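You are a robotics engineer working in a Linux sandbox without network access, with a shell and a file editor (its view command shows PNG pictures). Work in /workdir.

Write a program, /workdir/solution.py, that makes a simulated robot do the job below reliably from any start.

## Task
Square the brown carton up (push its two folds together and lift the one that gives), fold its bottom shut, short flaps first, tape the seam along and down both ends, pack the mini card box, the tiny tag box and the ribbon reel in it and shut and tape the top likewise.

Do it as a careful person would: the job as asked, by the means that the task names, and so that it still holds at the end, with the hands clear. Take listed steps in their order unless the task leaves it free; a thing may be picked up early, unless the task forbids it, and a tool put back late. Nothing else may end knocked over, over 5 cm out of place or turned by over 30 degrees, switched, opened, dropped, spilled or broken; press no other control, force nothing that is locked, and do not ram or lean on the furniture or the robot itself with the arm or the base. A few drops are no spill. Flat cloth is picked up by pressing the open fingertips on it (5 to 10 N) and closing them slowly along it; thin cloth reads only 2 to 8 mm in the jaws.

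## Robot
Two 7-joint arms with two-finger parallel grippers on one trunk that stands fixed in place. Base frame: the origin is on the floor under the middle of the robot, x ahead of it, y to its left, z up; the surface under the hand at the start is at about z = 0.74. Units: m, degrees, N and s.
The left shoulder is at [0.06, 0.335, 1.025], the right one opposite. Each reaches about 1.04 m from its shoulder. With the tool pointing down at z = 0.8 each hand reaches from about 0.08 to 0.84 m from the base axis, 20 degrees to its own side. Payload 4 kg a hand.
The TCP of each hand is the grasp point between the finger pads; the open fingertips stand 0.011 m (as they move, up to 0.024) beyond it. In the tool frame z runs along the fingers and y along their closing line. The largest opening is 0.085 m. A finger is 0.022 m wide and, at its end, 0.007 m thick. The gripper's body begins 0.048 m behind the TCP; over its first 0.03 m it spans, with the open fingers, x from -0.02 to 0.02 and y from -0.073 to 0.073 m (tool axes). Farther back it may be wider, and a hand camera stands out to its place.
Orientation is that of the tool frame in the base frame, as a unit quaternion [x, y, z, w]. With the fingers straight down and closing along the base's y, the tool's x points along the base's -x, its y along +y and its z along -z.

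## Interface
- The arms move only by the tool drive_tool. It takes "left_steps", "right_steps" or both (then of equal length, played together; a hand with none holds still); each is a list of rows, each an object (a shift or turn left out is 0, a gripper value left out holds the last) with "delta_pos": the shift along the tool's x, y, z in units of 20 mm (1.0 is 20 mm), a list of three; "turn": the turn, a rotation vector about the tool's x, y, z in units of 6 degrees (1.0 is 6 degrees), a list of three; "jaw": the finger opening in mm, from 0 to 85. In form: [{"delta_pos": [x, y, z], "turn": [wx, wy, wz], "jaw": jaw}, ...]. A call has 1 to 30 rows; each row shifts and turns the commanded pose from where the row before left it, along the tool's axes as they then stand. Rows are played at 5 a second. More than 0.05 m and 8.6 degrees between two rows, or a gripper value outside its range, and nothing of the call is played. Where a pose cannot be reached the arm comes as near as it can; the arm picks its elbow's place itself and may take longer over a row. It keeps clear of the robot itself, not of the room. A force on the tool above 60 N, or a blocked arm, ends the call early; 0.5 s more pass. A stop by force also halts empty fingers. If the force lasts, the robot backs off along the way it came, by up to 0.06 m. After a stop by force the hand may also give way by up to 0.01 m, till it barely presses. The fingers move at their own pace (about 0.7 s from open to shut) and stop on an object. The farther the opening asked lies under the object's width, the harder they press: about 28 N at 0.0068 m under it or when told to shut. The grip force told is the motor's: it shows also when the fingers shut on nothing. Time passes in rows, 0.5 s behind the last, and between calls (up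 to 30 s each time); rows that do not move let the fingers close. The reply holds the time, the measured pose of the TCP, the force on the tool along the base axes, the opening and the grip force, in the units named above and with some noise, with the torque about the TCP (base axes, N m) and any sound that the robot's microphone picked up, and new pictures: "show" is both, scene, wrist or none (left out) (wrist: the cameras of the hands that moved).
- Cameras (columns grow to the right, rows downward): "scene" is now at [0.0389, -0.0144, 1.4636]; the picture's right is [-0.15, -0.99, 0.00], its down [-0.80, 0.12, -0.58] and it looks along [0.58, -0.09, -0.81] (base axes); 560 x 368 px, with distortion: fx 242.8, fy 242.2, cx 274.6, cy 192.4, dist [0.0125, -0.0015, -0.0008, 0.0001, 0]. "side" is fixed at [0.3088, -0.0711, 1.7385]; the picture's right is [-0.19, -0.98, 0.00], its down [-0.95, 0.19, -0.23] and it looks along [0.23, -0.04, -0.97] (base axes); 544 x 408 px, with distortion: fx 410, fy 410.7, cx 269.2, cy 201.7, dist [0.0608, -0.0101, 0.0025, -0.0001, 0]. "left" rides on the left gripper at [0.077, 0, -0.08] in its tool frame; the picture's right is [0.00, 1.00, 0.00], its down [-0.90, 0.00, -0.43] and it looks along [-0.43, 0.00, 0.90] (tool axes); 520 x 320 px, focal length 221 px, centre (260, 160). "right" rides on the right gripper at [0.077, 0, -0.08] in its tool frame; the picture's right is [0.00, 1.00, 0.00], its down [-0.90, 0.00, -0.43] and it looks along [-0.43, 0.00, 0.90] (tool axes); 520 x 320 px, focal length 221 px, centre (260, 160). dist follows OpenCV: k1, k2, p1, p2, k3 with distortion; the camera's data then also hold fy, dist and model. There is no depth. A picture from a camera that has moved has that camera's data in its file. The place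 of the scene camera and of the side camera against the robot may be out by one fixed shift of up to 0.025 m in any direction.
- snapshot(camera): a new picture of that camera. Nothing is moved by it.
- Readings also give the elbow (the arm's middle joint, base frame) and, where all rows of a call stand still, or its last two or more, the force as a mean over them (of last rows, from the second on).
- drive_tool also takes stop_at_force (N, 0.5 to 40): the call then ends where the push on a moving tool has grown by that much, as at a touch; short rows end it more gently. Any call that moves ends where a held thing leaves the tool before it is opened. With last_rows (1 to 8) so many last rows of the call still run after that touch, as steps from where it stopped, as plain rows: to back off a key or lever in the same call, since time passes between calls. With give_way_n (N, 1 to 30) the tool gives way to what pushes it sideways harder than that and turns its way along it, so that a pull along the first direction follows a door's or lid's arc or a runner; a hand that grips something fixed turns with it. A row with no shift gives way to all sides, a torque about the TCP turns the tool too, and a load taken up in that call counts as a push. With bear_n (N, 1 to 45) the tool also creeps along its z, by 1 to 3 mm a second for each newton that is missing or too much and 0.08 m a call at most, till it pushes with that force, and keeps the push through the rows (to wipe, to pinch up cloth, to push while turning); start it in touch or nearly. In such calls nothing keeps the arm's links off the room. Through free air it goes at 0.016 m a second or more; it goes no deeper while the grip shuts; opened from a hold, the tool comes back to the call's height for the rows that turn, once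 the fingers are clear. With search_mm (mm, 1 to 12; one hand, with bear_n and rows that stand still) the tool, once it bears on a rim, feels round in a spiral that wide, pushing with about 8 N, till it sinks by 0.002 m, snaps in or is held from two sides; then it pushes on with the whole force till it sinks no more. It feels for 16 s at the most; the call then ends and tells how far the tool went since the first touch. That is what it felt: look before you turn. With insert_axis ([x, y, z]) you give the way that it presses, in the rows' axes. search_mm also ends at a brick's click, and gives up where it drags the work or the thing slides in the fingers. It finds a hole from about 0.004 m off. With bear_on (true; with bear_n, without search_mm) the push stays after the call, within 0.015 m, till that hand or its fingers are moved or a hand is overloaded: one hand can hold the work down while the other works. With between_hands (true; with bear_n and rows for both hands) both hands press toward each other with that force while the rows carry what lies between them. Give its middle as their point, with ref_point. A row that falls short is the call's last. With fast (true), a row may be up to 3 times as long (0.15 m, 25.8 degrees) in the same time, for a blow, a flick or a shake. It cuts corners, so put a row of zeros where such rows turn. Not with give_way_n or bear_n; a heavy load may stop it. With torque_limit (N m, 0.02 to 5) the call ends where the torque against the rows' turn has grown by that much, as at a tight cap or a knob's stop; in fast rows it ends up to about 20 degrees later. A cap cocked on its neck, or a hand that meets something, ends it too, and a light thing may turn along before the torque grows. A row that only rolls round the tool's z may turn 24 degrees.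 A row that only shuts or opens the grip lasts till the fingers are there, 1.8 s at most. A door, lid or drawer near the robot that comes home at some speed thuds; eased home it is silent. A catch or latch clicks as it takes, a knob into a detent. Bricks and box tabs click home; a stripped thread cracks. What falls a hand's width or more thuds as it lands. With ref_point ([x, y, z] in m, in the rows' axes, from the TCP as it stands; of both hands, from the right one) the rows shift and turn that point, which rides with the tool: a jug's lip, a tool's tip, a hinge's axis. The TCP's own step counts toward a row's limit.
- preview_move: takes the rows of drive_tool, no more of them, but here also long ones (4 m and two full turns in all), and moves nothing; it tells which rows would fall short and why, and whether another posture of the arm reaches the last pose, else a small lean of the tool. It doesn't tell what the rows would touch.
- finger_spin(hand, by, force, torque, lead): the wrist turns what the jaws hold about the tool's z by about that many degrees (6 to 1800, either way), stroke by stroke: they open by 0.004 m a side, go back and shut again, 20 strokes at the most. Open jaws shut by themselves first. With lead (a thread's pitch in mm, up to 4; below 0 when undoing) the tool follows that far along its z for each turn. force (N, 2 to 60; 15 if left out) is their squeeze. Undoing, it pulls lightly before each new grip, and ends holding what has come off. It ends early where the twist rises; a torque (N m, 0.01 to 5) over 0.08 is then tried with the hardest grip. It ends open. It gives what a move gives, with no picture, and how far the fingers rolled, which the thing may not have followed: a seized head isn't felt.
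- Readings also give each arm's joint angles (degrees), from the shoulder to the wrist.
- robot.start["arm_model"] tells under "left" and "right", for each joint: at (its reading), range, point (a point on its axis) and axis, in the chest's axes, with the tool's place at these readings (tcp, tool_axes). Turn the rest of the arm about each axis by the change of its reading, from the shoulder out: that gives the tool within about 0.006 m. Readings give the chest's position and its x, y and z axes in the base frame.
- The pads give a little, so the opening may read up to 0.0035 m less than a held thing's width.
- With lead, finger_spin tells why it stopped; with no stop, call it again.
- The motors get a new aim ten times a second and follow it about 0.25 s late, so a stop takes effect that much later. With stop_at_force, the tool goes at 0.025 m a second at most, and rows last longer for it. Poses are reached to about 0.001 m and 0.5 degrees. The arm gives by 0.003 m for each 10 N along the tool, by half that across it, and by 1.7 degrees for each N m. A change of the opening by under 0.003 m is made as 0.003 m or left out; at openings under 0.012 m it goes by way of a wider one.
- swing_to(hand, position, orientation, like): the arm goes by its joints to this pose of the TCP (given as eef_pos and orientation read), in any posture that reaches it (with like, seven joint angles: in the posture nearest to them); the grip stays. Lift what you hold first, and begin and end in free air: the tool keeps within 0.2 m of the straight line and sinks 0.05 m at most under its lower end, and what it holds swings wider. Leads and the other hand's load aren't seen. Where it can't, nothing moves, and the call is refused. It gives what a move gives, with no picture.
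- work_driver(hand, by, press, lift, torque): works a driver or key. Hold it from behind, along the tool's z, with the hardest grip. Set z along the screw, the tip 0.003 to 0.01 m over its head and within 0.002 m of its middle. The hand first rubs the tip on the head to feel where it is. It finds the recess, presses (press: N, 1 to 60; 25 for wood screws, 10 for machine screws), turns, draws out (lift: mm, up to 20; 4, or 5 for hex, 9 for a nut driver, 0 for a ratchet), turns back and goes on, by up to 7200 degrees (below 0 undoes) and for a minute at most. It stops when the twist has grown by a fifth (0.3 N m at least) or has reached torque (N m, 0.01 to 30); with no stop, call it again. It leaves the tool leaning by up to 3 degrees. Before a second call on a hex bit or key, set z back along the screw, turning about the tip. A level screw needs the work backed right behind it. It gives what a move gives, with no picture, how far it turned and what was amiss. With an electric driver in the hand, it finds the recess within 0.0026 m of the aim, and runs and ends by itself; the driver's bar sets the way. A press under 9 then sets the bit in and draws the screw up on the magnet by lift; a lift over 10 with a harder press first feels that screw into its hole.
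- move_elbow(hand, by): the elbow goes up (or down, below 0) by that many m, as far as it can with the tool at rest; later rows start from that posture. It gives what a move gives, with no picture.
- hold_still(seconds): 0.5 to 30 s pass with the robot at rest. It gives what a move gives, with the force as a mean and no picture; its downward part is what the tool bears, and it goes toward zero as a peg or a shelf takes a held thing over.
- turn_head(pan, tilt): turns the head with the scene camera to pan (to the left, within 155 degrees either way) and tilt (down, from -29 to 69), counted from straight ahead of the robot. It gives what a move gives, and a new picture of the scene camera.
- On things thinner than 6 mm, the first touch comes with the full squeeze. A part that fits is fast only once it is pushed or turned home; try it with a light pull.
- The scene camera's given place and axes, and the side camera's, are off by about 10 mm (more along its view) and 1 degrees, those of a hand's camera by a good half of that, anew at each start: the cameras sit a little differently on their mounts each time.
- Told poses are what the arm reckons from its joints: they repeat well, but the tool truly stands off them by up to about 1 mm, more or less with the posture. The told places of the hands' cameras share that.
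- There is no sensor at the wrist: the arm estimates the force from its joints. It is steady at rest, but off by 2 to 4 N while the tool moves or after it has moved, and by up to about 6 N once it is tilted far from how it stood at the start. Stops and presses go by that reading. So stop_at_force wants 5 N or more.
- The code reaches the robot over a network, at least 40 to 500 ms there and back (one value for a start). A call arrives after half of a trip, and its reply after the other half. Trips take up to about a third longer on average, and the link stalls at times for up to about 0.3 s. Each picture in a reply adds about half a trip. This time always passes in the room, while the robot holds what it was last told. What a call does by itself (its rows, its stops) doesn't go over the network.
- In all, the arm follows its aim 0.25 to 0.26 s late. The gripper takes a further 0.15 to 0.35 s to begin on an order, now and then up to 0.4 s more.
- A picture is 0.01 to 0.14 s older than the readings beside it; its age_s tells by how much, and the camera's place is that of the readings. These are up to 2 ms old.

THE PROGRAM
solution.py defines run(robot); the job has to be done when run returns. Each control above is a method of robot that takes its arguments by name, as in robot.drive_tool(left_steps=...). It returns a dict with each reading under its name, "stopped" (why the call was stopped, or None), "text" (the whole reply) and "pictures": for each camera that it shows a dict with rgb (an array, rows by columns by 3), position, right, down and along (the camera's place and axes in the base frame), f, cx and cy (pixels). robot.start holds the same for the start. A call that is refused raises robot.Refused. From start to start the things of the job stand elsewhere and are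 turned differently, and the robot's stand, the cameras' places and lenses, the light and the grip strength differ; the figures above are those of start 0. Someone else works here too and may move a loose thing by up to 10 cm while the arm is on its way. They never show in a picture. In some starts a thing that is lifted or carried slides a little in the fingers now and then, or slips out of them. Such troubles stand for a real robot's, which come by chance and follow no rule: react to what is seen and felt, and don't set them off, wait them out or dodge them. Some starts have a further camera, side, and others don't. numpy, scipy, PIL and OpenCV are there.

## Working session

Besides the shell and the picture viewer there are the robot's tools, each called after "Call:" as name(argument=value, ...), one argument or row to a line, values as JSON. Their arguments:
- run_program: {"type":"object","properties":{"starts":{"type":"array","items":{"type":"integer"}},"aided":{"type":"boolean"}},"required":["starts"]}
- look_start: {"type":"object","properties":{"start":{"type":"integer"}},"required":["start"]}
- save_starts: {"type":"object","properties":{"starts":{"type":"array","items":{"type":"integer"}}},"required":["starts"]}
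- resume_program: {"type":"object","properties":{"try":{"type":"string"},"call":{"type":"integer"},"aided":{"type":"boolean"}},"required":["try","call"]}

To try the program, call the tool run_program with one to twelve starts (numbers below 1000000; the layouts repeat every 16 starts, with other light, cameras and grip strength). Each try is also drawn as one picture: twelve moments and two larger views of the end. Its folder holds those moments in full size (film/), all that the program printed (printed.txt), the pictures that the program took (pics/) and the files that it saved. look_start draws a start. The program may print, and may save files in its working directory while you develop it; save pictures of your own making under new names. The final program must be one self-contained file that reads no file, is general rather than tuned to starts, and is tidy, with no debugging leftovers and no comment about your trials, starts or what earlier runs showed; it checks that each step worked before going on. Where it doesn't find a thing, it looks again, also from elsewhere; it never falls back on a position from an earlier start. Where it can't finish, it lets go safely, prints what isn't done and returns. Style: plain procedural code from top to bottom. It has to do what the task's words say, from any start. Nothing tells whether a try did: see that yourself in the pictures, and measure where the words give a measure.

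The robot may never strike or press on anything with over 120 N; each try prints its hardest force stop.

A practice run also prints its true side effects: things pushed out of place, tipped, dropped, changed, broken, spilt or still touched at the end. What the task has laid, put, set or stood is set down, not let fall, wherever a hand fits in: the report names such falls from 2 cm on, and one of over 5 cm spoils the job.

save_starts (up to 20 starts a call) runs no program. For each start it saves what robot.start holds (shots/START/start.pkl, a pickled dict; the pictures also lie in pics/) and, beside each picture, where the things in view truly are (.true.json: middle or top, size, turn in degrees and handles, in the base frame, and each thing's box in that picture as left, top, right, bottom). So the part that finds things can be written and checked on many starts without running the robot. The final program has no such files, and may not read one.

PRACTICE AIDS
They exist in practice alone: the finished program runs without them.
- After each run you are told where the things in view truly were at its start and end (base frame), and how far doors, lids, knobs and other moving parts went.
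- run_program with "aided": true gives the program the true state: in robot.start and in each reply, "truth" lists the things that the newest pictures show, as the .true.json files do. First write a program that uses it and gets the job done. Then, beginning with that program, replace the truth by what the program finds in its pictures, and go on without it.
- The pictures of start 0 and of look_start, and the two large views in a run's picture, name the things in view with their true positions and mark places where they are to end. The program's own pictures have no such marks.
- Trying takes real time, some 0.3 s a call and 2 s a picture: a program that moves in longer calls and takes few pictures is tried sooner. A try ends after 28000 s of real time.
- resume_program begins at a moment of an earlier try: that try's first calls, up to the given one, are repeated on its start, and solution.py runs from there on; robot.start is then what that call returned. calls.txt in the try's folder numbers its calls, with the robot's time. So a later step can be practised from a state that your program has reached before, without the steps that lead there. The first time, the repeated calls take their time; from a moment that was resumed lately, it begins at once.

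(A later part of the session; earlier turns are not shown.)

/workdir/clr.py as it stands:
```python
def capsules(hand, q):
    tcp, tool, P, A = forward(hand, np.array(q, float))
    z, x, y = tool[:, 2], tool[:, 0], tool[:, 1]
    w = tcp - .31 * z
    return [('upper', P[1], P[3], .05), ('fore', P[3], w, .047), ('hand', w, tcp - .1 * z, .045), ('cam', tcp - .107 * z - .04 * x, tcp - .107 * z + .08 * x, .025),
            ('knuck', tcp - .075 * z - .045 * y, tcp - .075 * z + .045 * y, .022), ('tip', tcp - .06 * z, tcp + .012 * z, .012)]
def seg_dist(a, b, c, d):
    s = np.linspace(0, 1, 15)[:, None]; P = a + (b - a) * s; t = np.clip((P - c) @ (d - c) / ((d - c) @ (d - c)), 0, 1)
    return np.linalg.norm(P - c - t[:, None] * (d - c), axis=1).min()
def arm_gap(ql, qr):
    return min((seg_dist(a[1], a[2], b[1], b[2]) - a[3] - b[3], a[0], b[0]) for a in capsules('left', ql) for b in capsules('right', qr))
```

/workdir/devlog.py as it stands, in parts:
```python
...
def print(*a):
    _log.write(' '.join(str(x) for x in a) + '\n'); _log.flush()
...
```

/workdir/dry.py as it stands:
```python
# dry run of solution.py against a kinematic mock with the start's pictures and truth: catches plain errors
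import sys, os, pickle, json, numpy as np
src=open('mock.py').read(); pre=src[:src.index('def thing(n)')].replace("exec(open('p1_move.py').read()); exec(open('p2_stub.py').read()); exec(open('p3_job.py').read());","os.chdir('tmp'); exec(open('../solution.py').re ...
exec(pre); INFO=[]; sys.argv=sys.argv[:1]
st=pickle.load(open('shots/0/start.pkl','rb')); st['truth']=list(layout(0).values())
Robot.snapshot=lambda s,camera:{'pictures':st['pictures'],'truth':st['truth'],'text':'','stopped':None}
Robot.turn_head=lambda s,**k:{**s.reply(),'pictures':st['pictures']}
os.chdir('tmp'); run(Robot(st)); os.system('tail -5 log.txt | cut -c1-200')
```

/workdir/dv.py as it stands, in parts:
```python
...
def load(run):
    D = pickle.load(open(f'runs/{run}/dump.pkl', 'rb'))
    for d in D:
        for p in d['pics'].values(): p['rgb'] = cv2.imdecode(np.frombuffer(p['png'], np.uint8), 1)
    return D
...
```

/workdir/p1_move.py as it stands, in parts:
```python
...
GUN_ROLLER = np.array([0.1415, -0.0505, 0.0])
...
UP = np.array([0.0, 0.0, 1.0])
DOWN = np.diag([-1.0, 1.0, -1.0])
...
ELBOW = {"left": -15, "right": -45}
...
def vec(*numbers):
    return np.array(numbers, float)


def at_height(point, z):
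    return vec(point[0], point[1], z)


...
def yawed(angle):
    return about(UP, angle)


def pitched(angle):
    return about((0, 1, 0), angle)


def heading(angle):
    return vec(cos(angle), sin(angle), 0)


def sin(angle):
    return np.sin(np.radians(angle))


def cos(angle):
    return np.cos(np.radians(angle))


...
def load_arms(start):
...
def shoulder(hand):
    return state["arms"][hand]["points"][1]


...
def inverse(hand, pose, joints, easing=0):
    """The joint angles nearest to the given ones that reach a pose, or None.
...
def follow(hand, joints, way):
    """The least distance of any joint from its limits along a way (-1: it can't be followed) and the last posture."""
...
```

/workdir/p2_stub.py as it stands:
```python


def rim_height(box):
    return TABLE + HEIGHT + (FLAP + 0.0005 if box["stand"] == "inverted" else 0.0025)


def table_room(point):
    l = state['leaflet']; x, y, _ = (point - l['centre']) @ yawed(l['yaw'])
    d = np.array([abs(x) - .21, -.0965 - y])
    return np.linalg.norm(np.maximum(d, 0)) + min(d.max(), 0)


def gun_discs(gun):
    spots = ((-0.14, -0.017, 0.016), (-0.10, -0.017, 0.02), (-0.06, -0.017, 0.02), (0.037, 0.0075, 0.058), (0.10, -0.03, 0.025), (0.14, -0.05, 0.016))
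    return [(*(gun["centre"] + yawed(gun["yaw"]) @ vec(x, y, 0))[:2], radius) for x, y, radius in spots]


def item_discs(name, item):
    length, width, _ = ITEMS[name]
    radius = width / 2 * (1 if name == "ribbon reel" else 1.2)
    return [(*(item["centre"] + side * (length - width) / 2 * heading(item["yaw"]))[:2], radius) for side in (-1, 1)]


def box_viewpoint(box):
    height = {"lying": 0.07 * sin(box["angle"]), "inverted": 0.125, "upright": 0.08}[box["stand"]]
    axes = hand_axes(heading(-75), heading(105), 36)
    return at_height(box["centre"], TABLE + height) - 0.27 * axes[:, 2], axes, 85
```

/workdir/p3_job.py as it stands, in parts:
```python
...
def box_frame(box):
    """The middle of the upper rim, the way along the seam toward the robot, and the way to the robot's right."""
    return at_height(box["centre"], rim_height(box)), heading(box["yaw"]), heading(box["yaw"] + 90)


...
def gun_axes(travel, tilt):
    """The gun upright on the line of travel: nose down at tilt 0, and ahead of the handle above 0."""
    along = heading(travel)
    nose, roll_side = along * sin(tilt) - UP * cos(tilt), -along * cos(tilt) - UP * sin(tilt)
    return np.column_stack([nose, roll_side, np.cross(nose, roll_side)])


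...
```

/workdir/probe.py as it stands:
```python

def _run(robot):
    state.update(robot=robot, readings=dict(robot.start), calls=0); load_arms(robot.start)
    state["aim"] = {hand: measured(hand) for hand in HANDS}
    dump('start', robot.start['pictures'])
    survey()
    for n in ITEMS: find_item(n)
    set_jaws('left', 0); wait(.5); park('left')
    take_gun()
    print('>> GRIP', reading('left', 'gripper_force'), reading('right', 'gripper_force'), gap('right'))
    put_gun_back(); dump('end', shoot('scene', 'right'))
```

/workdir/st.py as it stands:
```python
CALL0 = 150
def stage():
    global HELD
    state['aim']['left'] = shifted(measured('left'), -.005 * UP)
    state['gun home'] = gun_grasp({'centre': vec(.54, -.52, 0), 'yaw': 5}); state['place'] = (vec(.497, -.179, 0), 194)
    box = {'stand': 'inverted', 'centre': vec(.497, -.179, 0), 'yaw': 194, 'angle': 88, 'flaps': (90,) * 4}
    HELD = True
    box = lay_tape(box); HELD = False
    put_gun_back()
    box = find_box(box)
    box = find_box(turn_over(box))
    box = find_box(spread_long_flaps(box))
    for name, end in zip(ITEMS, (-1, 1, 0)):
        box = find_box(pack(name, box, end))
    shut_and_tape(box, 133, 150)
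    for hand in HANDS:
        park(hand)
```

```bash
cd /workdir
cat > k10.py <<'E'
import sys, pickle, numpy as np
from multiprocessing import Pool
exec(open('p1_move.py').read()); exec(open('p2_stub.py').read()); exec(open('p3_job.py').read()); exec(open('clr.py').read())
load_arms(pickle.load(open('shots/0/start.pkl','rb')))
def tape_way(span,skew,bearing,tau,stand,pf,pn,tab=.055):
    centre=at_height(shoulder('right'),0)+span*heading(bearing); yaw=180+bearing-skew
    box={'centre':centre,'yaw':yaw,'stand':stand}; rim,along,_=box_frame(box)
    tcp=vec(-.04-.02*sin(tau),-.017,-.017+.02*cos(tau))-GUN_ROLLER; tool=pitched(-tau)@yawed(180)@DOWN
    H=[]
    def P(x,z,t):
        a=gun_axes(yaw,t); r=rim+x*along+(z+.0025)*UP; H.append(r+a@(vec(-.1535,-.017,-.012)-GUN_ROLLER)); return r+a@tcp,a@tool
    way=[P(-.08,.06,-15),P(-.122,.02,pf),P(-.122,-tab,pf),P(-.098,-tab,pf),P(-.098,.016,pf),P(-.09,.008,min(pf,0)),P(.01,.008,0),P(.097,.008,0),P(.11,.014,-20),P(.118,.012,pn),P(.118,-.004,pn),P(.118,-tab,pn),P(.104,-tab,-33),P(.13,-tab,-40),P(.13,.05,-25)]
    S=shoulder('right'); hd=min(np.linalg.norm(h-vec(S[0],S[1],min(h[2],S[2]))) for h in H)
    return way,hd
def ev(a):
    span,skew,tau,pf,pn=a; out=[]
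    for stand in ('inverted','upright'):
        way,hd=tape_way(span,skew,20,tau,stand,pf,pn); best=(-1,0)
        for el in (-45,-75,-15):
            q=inverse('right',way[0],vec(-20,45,el,90,-60,80,-50),0)
            ELBOW['right']=el; q=inverse('right',way[0],vec(-20,45,el,90,-60,80,-50),24)
            if q is not None: best=max(best,(follow('right',q,way)[0],el))
        out.append((best,hd))
    return min(o[0][0] for o in out),min(o[1] for o in out),out[0][0][1]
if __name__=='__main__':
  with Pool(4) as pool:
    for tau,pf,pn in [(float(x) for x in a.split(',')) for a in sys.argv[1:]]:
        skews=(-16,-12,-8,-4,0,4,8); print('tau',tau,'pf',pf,'pn',pn,' skews',skews)
        for span in (.40,.42,.44,.46,.48,.50):
            print(' %.2f'%span,' '.join('%3d/%3d(%d)'%(m,hd*1000,e) if m>=0 else '     -      ' for m,hd,e in pool.map(ev,[(span,s,tau,pf,pn) for s in skews])))
E
nproc; time python3 k10.py 37,0,-54 28,0,-54 43,0,-54
```

```text
2
tau 37.0 pf 0.0 pn -54.0  skews (-16, -12, -8, -4, 0, 4, 8)
 0.40   7/109(-75)  11/ 89(-75)  12/ 73(-75)   7/ 64(-75)   2/ 64(-75)      -            -      
 0.42   1/123(-75)   6/105(-75)  11/ 91(-75)   8/ 83(-75)   2/ 83(-75)      -            -      
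 0.44      -            -         5/110(-75)   8/103(-75)   3/103(-75)      -            -      
 0.46      -            -            -         4/123(-75)   3/123(-75)      -            -      
 0.48      -            -            -            -         2/143(-75)      -            -      
 0.50      -            -            -            -            -            -            -      
tau 28.0 pf 0.0 pn -54.0  skews (-16, -12, -8, -4, 0, 4, 8)
 0.40   7/109(-75)  11/ 89(-75)  15/ 73(-75)  13/ 64(-75)   8/ 64(-75)   3/ 73(-75)      -      
 0.42   2/123(-75)   7/105(-75)  12/ 91(-75)  13/ 83(-75)   8/ 83(-75)   3/ 91(-75)      -      
 0.44      -         0/122(-75)   7/110(-75)  13/103(-75)   9/103(-75)   3/110(-75)      -      
 0.46      -            -            -         7/123(-75)  10/123(-75)   4/129(-75)      -      
 0.48      -            -            -            -         7/143(-75)   5/148(-75)   0/159(-75)
 0.50      -            -            -            -            -         6/168(-75)   1/177(-75)
tau 43.0 pf 0.0 pn -54.0  skews (-16, -12, -8, -4, 0, 4, 8)
 0.40   7/109(-75)  10/ 89(-75)   9/ 73(-75)   4/ 64(-75)      -            -            -      
 0.42   1/123(-75)   6/105(-75)   9/ 91(-75)   4/ 83(-75)      -            -            -      
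 0.44      -            -         4/110(-75)   4/103(-75)      -            -            -      
 0.46      -            -            -         2/123(-75)      -            -            -      
 0.48      -            -            -            -            -            -            -      
 0.50      -            -            -            -            -            -            -      
real	0m14.894s
user	0m27.266s
sys	0m0.167s
```

```bash
cd /workdir && ls && wc -l p1_move.py p2_stub.py p3_job.py dev*.py probe.py st.py dry.py mock.py && cat p1_move.py
```

```text
box.py
clr.py
devarm.py
devlog.py
devstage.py
devtruth.py
dry.py
dv.py
e1.py
e2.py
e3.py
e4.py
e5.py
e6.py
e7.py
flap.py
flip.py
gun0.py
gun1.py
k1.py
k10.py
k2.py
k3.py
k4.py
k5.py
k6.py
k7.py
k8.py
k9.py
kin.py
lg.sh
lib0.py
mk.sh
mock.py
mont.py
off.py
p1_move.py
p2_stub.py
p3_job.py
pics
probe.py
runs
shots
solution.py
sq.py
st.py
start0
summ.py
tape.py
tape4.py
tmp
vt.py
  367 p1_move.py
   27 p2_stub.py
  542 p3_job.py
    2 devarm.py
   78 devlog.py
    9 devstage.py
   39 devtruth.py
   11 probe.py
   17 st.py
    8 dry.py
   81 mock.py
 1181 total
"""Squares a flat carton up, tapes its bottom, packs three things in it and tapes its top.

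Units are m, degrees and N, in the robot's base frame. A pose is (position, rotation matrix) and
may carry a finger opening in mm as a third member. A way is a list of poses.
"""
import itertools

import cv2
import numpy as np
from scipy.spatial.transform import Rotation

TABLE = 0.74
LENGTH, WIDTH, HEIGHT, FLAP, CARD = 0.19, 0.135, 0.091, 0.068, 0.0035
ITEMS = {"mini card box": (0.09, 0.055, 0.032),
         "tiny tag box": (0.075, 0.05, 0.028),
         "ribbon reel": (0.052, 0.052, 0.026)}

# The gun's axes: along the handle to the nose, toward the roll, and out of its upper side.
GUN_GRIP = np.array([-0.04, -0.017, 0.0])
GUN_ROLL = np.array([0.037, 0.0075, 0.0])
GUN_ROLLER = np.array([0.1415, -0.0505, 0.0])
GUN_BLADE = np.array([0.1305, -0.0245, 0.0])
ROLLER_RADIUS = 0.012

HANDS = ("left", "right")
UP = np.array([0.0, 0.0, 1.0])
DOWN = np.diag([-1.0, 1.0, -1.0])
SWING_HEIGHT = 1.09
GRASP_LEAN = 14
ELBOW = {"left": -15, "right": -45}

state = {}


class Trouble(Exception):
    """A move or a look went wrong; the step may be tried again."""


# ---------------------------------------------------------------- geometry

def vec(*numbers):
    return np.array(numbers, float)


def at_height(point, z):
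    return vec(point[0], point[1], z)


def unit(v):
    return v / np.linalg.norm(v)


def about(axis, angle):
    return Rotation.from_rotvec(unit(np.asarray(axis, float)) * np.radians(angle)).as_matrix()


def yawed(angle):
    return about(UP, angle)


def pitched(angle):
    return about((0, 1, 0), angle)


def heading(angle):
    return vec(cos(angle), sin(angle), 0)


def sin(angle):
    return np.sin(np.radians(angle))


def cos(angle):
    return np.cos(np.radians(angle))


def wrapped(angle, period=360):
    return (angle + period / 2) % period - period / 2


def angle_between(first, second):
    return np.degrees(Rotation.from_matrix(first.T @ second).magnitude())


def between(a, b, share):
    turn = Rotation.from_matrix(a[1].T @ b[1]).as_rotvec()
    return (a[0] + (b[0] - a[0]) * share, a[1] @ Rotation.from_rotvec(turn * share).as_matrix(), *b[2:])


def rows_needed(a, b, step, turn):
    return max(1, int(np.ceil(max(np.linalg.norm(b[0] - a[0]) / step, angle_between(a[1], b[1]) / turn) - 1e-6)))


def shifted(pose, by):
    return (pose[0] + by, *pose[1:])


def hand_axes(camera_side, lean_side=None, lean=0):
    """Fingers down, the camera toward camera_side, then the wrist leaning toward lean_side."""
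    upright = np.column_stack([camera_side, np.cross(-UP, camera_side), -UP])
    return upright if lean_side is None else about(np.cross(UP, lean_side), lean) @ upright


def tip_length(gap):
    """How far the fingertips stand beyond the TCP at an opening in mm."""
    return 0.011 + 0.0533 * (np.sqrt(1 - ((gap / 2000 - 0.005) / 0.057) ** 2) - 0.753)


def touching(point, normal, axes, gap=0):
    """The pose in which the fingertips' foremost edge lies at a point of a face."""
    edge = -np.clip(axes[:, :2].T @ normal / 0.15, -1, 1) * (0.010, gap / 2000 + 0.006)
    return point - axes[:, :2] @ edge - axes[:, 2] * (tip_length(gap) - 0.001), axes, gap


# ---------------------------------------------------------------- the arms' model

def load_arms(start):
    chest = vec(*start["chest position"])
    state["arms"] = {}
    for hand, arm in start["arm_model"].items():
        limits = np.array(arm["range"], float)
        state["arms"][hand] = {
            "at": vec(*arm["at"]), "low": limits[:, 0], "high": limits[:, 1],
            "axes": [unit(vec(*axis)) for axis in arm["axis"]], "points": np.array(arm["point"]) + chest,
            "tcp": arm["tcp"] + chest, "tool": Rotation.from_matrix(np.array(arm["tool_axes"]).T).as_matrix()}


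def shoulder(hand):
    return state["arms"][hand]["points"][1]


def forward(hand, joints):
    """The tool's position and axes, and each joint's point and axis."""
    arm = state["arms"][hand]
    turns = Rotation.from_rotvec(arm["axes"] * np.radians(joints - arm["at"])[:, None]).as_matrix()
    rotation, offset, points, axes = np.eye(3), np.zeros(3), [], []
    for axis, point, turn in zip(arm["axes"], arm["points"], turns):
        points.append(rotation @ point + offset)
        axes.append(rotation @ axis)
        offset = offset + rotation @ (point - turn @ point)
        rotation = rotation @ turn
    return rotation @ arm["tcp"] + offset, rotation @ arm["tool"], np.array(points), np.array(axes)


def inverse(hand, pose, joints, easing=0):
    """The joint angles nearest to the given ones that reach a pose, or None.

    The first rounds, so many as easing tells, also draw the joints from their limits and set the elbow.
    """
    arm = state["arms"][hand]
    middle, half = (arm["low"] + arm["high"]) / 2, (arm["high"] - arm["low"]) / 2
    for count in range(easing + 10):
        tcp, tool, points, axes = forward(hand, joints)
        error = np.r_[pose[0] - tcp, 0.3 * Rotation.from_matrix(pose[1] @ tool.T).as_rotvec()]
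        jacobian = np.vstack([np.cross(axes, tcp - points).T, 0.3 * axes.T])
        solver = jacobian.T @ np.linalg.inv(jacobian @ jacobian.T + 1e-4 * np.eye(6))
        change = solver @ error
        if count < easing:
            comfort = -30 * ((joints - middle) / half) ** 7 / half
            comfort[2] -= 0.01 * (joints[2] - ELBOW[hand])
            change += (np.eye(7) - solver @ jacobian) @ comfort
        elif np.linalg.norm(error) < 5e-4:
            break
        change *= 0.4 / max(0.4, np.abs(change).max())
        joints = np.clip(joints + np.degrees(change), arm["low"], arm["high"])
    return joints if np.linalg.norm(error) < 0.002 else None


def follow(hand, joints, way):
    """The least distance of any joint from its limits along a way (-1: it can't be followed) and the last posture."""
    arm, margin = state["arms"][hand], 90
    for a, b in zip(way, way[1:]):
        count = rows_needed(a, b, 0.04, 10)
        for i in range(count):
            joints = inverse(hand, between(a, b, (i + 1) / count), joints)
            if joints is None:
                return -1, None
            margin = min(margin, (joints - arm["low"]).min(), (arm["high"] - joints).min())
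    return margin, joints


def merit(hand, joints, approach, way):
    """How well a posture suits an approach and the way behind it; below 0 it doesn't do."""
    margin, joints = follow(hand, joints, approach)
    if margin >= 0:
        margin = min(margin, follow(hand, joints, way)[0])
    if margin < 8:
        return margin
    return min(margin, 16) + 8 * (joints[5] > 0) + np.clip(12 - 0.4 * abs(joints[2] - ELBOW[hand]), 0, 8)


def postures(hand, pose):
    """The distinct elbow-up postures that reach a pose."""
    found = []
    for wrist, roll in itertools.product(((10, 70), (-90, 60), (90, 60), (100, -60), (-100, -60)), (-110, 0, 110)):
        joints = inverse(hand, pose, vec(0 if hand == "left" else -20, 45, ELBOW[hand], 90, *wrist, roll), 24)
        if (joints is not None and joints[1] > -25 and abs(joints[2] - ELBOW[hand]) < 60
                and all(np.abs(joints - other).max() > 40 for other in found)):
            found.append(joints)
    return found


# ---------------------------------------------------------------- moving

def note(reply):
    state["readings"].update(reply)
    return reply


def reading(hand, name):
    return np.array(state["readings"][f"{hand}_{name}"], float)


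def measured(hand):
    return reading(hand, "eef_pos"), Rotation.from_quat(reading(hand, "orientation")).as_matrix()


def aimed(hand):
    return state["aim"][hand]


def gap(hand):
    return 1000 * float(reading(hand, "finger_gap"))


def wait(seconds):
    while seconds > 0:
        note(state["robot"].hold_still(seconds=max(0.5, min(30, seconds))))
        seconds -= 30


def row(a, b):
    step = {"delta_pos": (a[1].T @ (b[0] - a[0]) / 0.02).tolist(),
            "turn": (np.degrees(Rotation.from_matrix(a[1].T @ b[1]).as_rotvec()) / 6).tolist()}
    if len(b) > 2:
        step["jaw"] = float(b[2])
    return step


def go(ways, step=0.04, turn=8.0, feel=None, loosely=False):
    """Plays each hand's way, pose for pose together.

    With feel (N) it ends at a touch, and loosely it ends where an arm falls short; it then returns True.
    """
    options = {"stop_at_force": feel} if feel else {}
    while all(ways.values()):
        legs = {hand: list(zip([aimed(hand)] + way, way)) for hand, way in ways.items()}
        counts = np.max([[rows_needed(a, b, step, turn) for a, b in leg] for leg in legs.values()], axis=0)
        ways = {hand: [between(a, b, (i + 1) / n) for (a, b), n in zip(leg, counts) for i in range(n)]
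                for hand, leg in legs.items()}
        played = min(30, int(counts.sum()))
        rows = {f"{hand}_steps": [row(a, b) for a, b in zip([aimed(hand)] + way, way[:played])]
                for hand, way in ways.items()}
        reply = note(state["robot"].drive_tool(**rows, **options))
        stopped = reply["stopped"] or ""
        short = [hand for hand, way in ways.items() if fell_short(hand, way[played - 1], reply)]
        state["aim"].update({hand: way[played - 1][:2] for hand, way in ways.items()})
        state["aim"].update({hand: measured(hand) for hand in (HANDS if stopped else ways if short else ())})
        if "left the tool" in stopped:
            played = int(stopped.split("row ")[1].split()[0].strip(":,")) - 1
        elif (stopped and feel) or (short and loosely and not stopped):
            return True
        elif stopped or short:
            raise Trouble(stopped or f"the {short[0]} arm fell short")
        ways = {hand: way[played:] for hand, way in ways.items()}
    return False


def fell_short(hand, pose, reply):
    position, axes = measured(hand)
    return np.linalg.norm(position - pose[0]) > 0.025 or angle_between(axes, pose[1]) > 7


def move(hand, *way, **options):
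    return go({hand: list(way)}, **options)


def move_both(pose_of, stations, **options):
    """Moves both hands through pose_of(hand, *station) for each station."""
    return go({hand: [pose_of(hand, *station) for station in stations] for hand in HANDS}, **options)


def set_jaws(hand, opening):
    move(hand, (*aimed(hand), opening))


def settle(hand):
    """In free air: makes up for what the hand stands off its aim, as it does after a stop."""
    goal, (position, axes) = aimed(hand), measured(hand)
    if np.linalg.norm(position - goal[0]) > 0.0015 or angle_between(axes, goal[1]) > 0.7:
        state["aim"][hand] = position, axes
        move(hand, goal)


def wrench(hand):
    return np.r_[reading(hand, "force"), reading(hand, "ft_torque")]


def push_at(hand, point, normal, unloaded):
    """How hard the hand, or what it holds, bears on a face at a point."""
    noise = np.repeat((1.2, 0.12), 3)
    pattern = np.r_[normal, np.cross(point - measured(hand)[0], normal)] / noise
    return pattern @ ((wrench(hand) - unloaded) / noise) / (pattern @ pattern)


def raised(hand, pose):
    """A pose above all that stands on the table, drawn toward the shoulder where the reach asks for it."""
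    position = at_height(pose[0], max(pose[0][2], SWING_HEIGHT))
    wrist = position - 0.31 * pose[1][:, 2] - shoulder(hand)
    span = np.hypot(*wrist[:2])
    room = np.sqrt(max(0.68 ** 2 - wrist[2] ** 2, 0.06))
    return (position + at_height(wrist, 0) * (np.clip(span, 0.24, room) / span - 1), *pose[1:])


def reach(hand, way):
    """Brings the hand from above to the way's first pose, in a posture from which it can follow the rest."""
    here, joints = aimed(hand), reading(hand, "joint angles")
    leave, arrive = raised(hand, here), raised(hand, way[0])
    direct = merit(hand, joints, [here, leave, arrive, way[0]], way)
    if direct < 28:
        options = [(merit(hand, posture, [arrive, way[0]], way), posture) for posture in postures(hand, arrive)]
        best, posture = max(options, key=lambda option: option[0] - 0.003 * np.abs(option[1] - joints).sum(),
                            default=(-1, None))
        if max(best, direct) < 0:
            raise Trouble(f"the {hand} arm can't reach its work")
        if direct < 0 or best > direct + 3:
            if here[0][2] < SWING_HEIGHT - 0.01:
                move(hand, leave, loosely=True)
            swing(hand, arrive, posture)
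            leave = arrive
    move(hand, *([] if leave is arrive else [leave, arrive]), way[0])
    settle(hand)


def swing(hand, pose, posture):
    """Changes the arm's posture on the way to a pose; the wrist is flipped in stages that keep the hand high."""
    joints = reading(hand, "joint angles")
    flips = abs(posture[4] - joints[4]) > 90
    stages = [joints + (posture - joints) * share for share in (0.33, 0.67) if flips]
    for stage in stages:
        while forward(hand, stage)[0][2] < SWING_HEIGHT - 0.02:
            stage[1] -= 2
    for like, goal in zip(stages + [posture], [forward(hand, stage) for stage in stages] + [pose]):
        try:
            reply = note(state["robot"].swing_to(hand=hand, position=goal[0].tolist(), like=like.tolist(),
                                                 orientation=Rotation.from_matrix(goal[1]).as_quat().tolist()))
        except state["robot"].Refused as refusal:
            raise Trouble(str(refusal))
        state["aim"][hand] = measured(hand) if reply["stopped"] else goal[:2]
        if reply["stopped"]:
            raise Trouble(reply["stopped"])


def park(hand):
    """Takes the hand to its own side, out of the scene camera's view of the table."""
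    if hand == "left":
        reach(hand, [(vec(0.36, 0.30, SWING_HEIGHT), yawed(135) @ DOWN)])
    else:
        reach(hand, [(vec(0.36, -0.60, SWING_HEIGHT), yawed(180) @ DOWN)])


def viewpoint(hand, target, distance, turn=0):
    """A pose that points at a target from above; the camera faces away from the shoulder, then turns."""
    outward = at_height(target - shoulder(hand), 0)
    lean = np.clip(130 * (np.linalg.norm(outward) - 0.40), -15, 32)
    axes = hand_axes(yawed(turn) @ unit(outward), -unit(outward), lean)
    return target - distance * axes[:, 2], axes, 85
```

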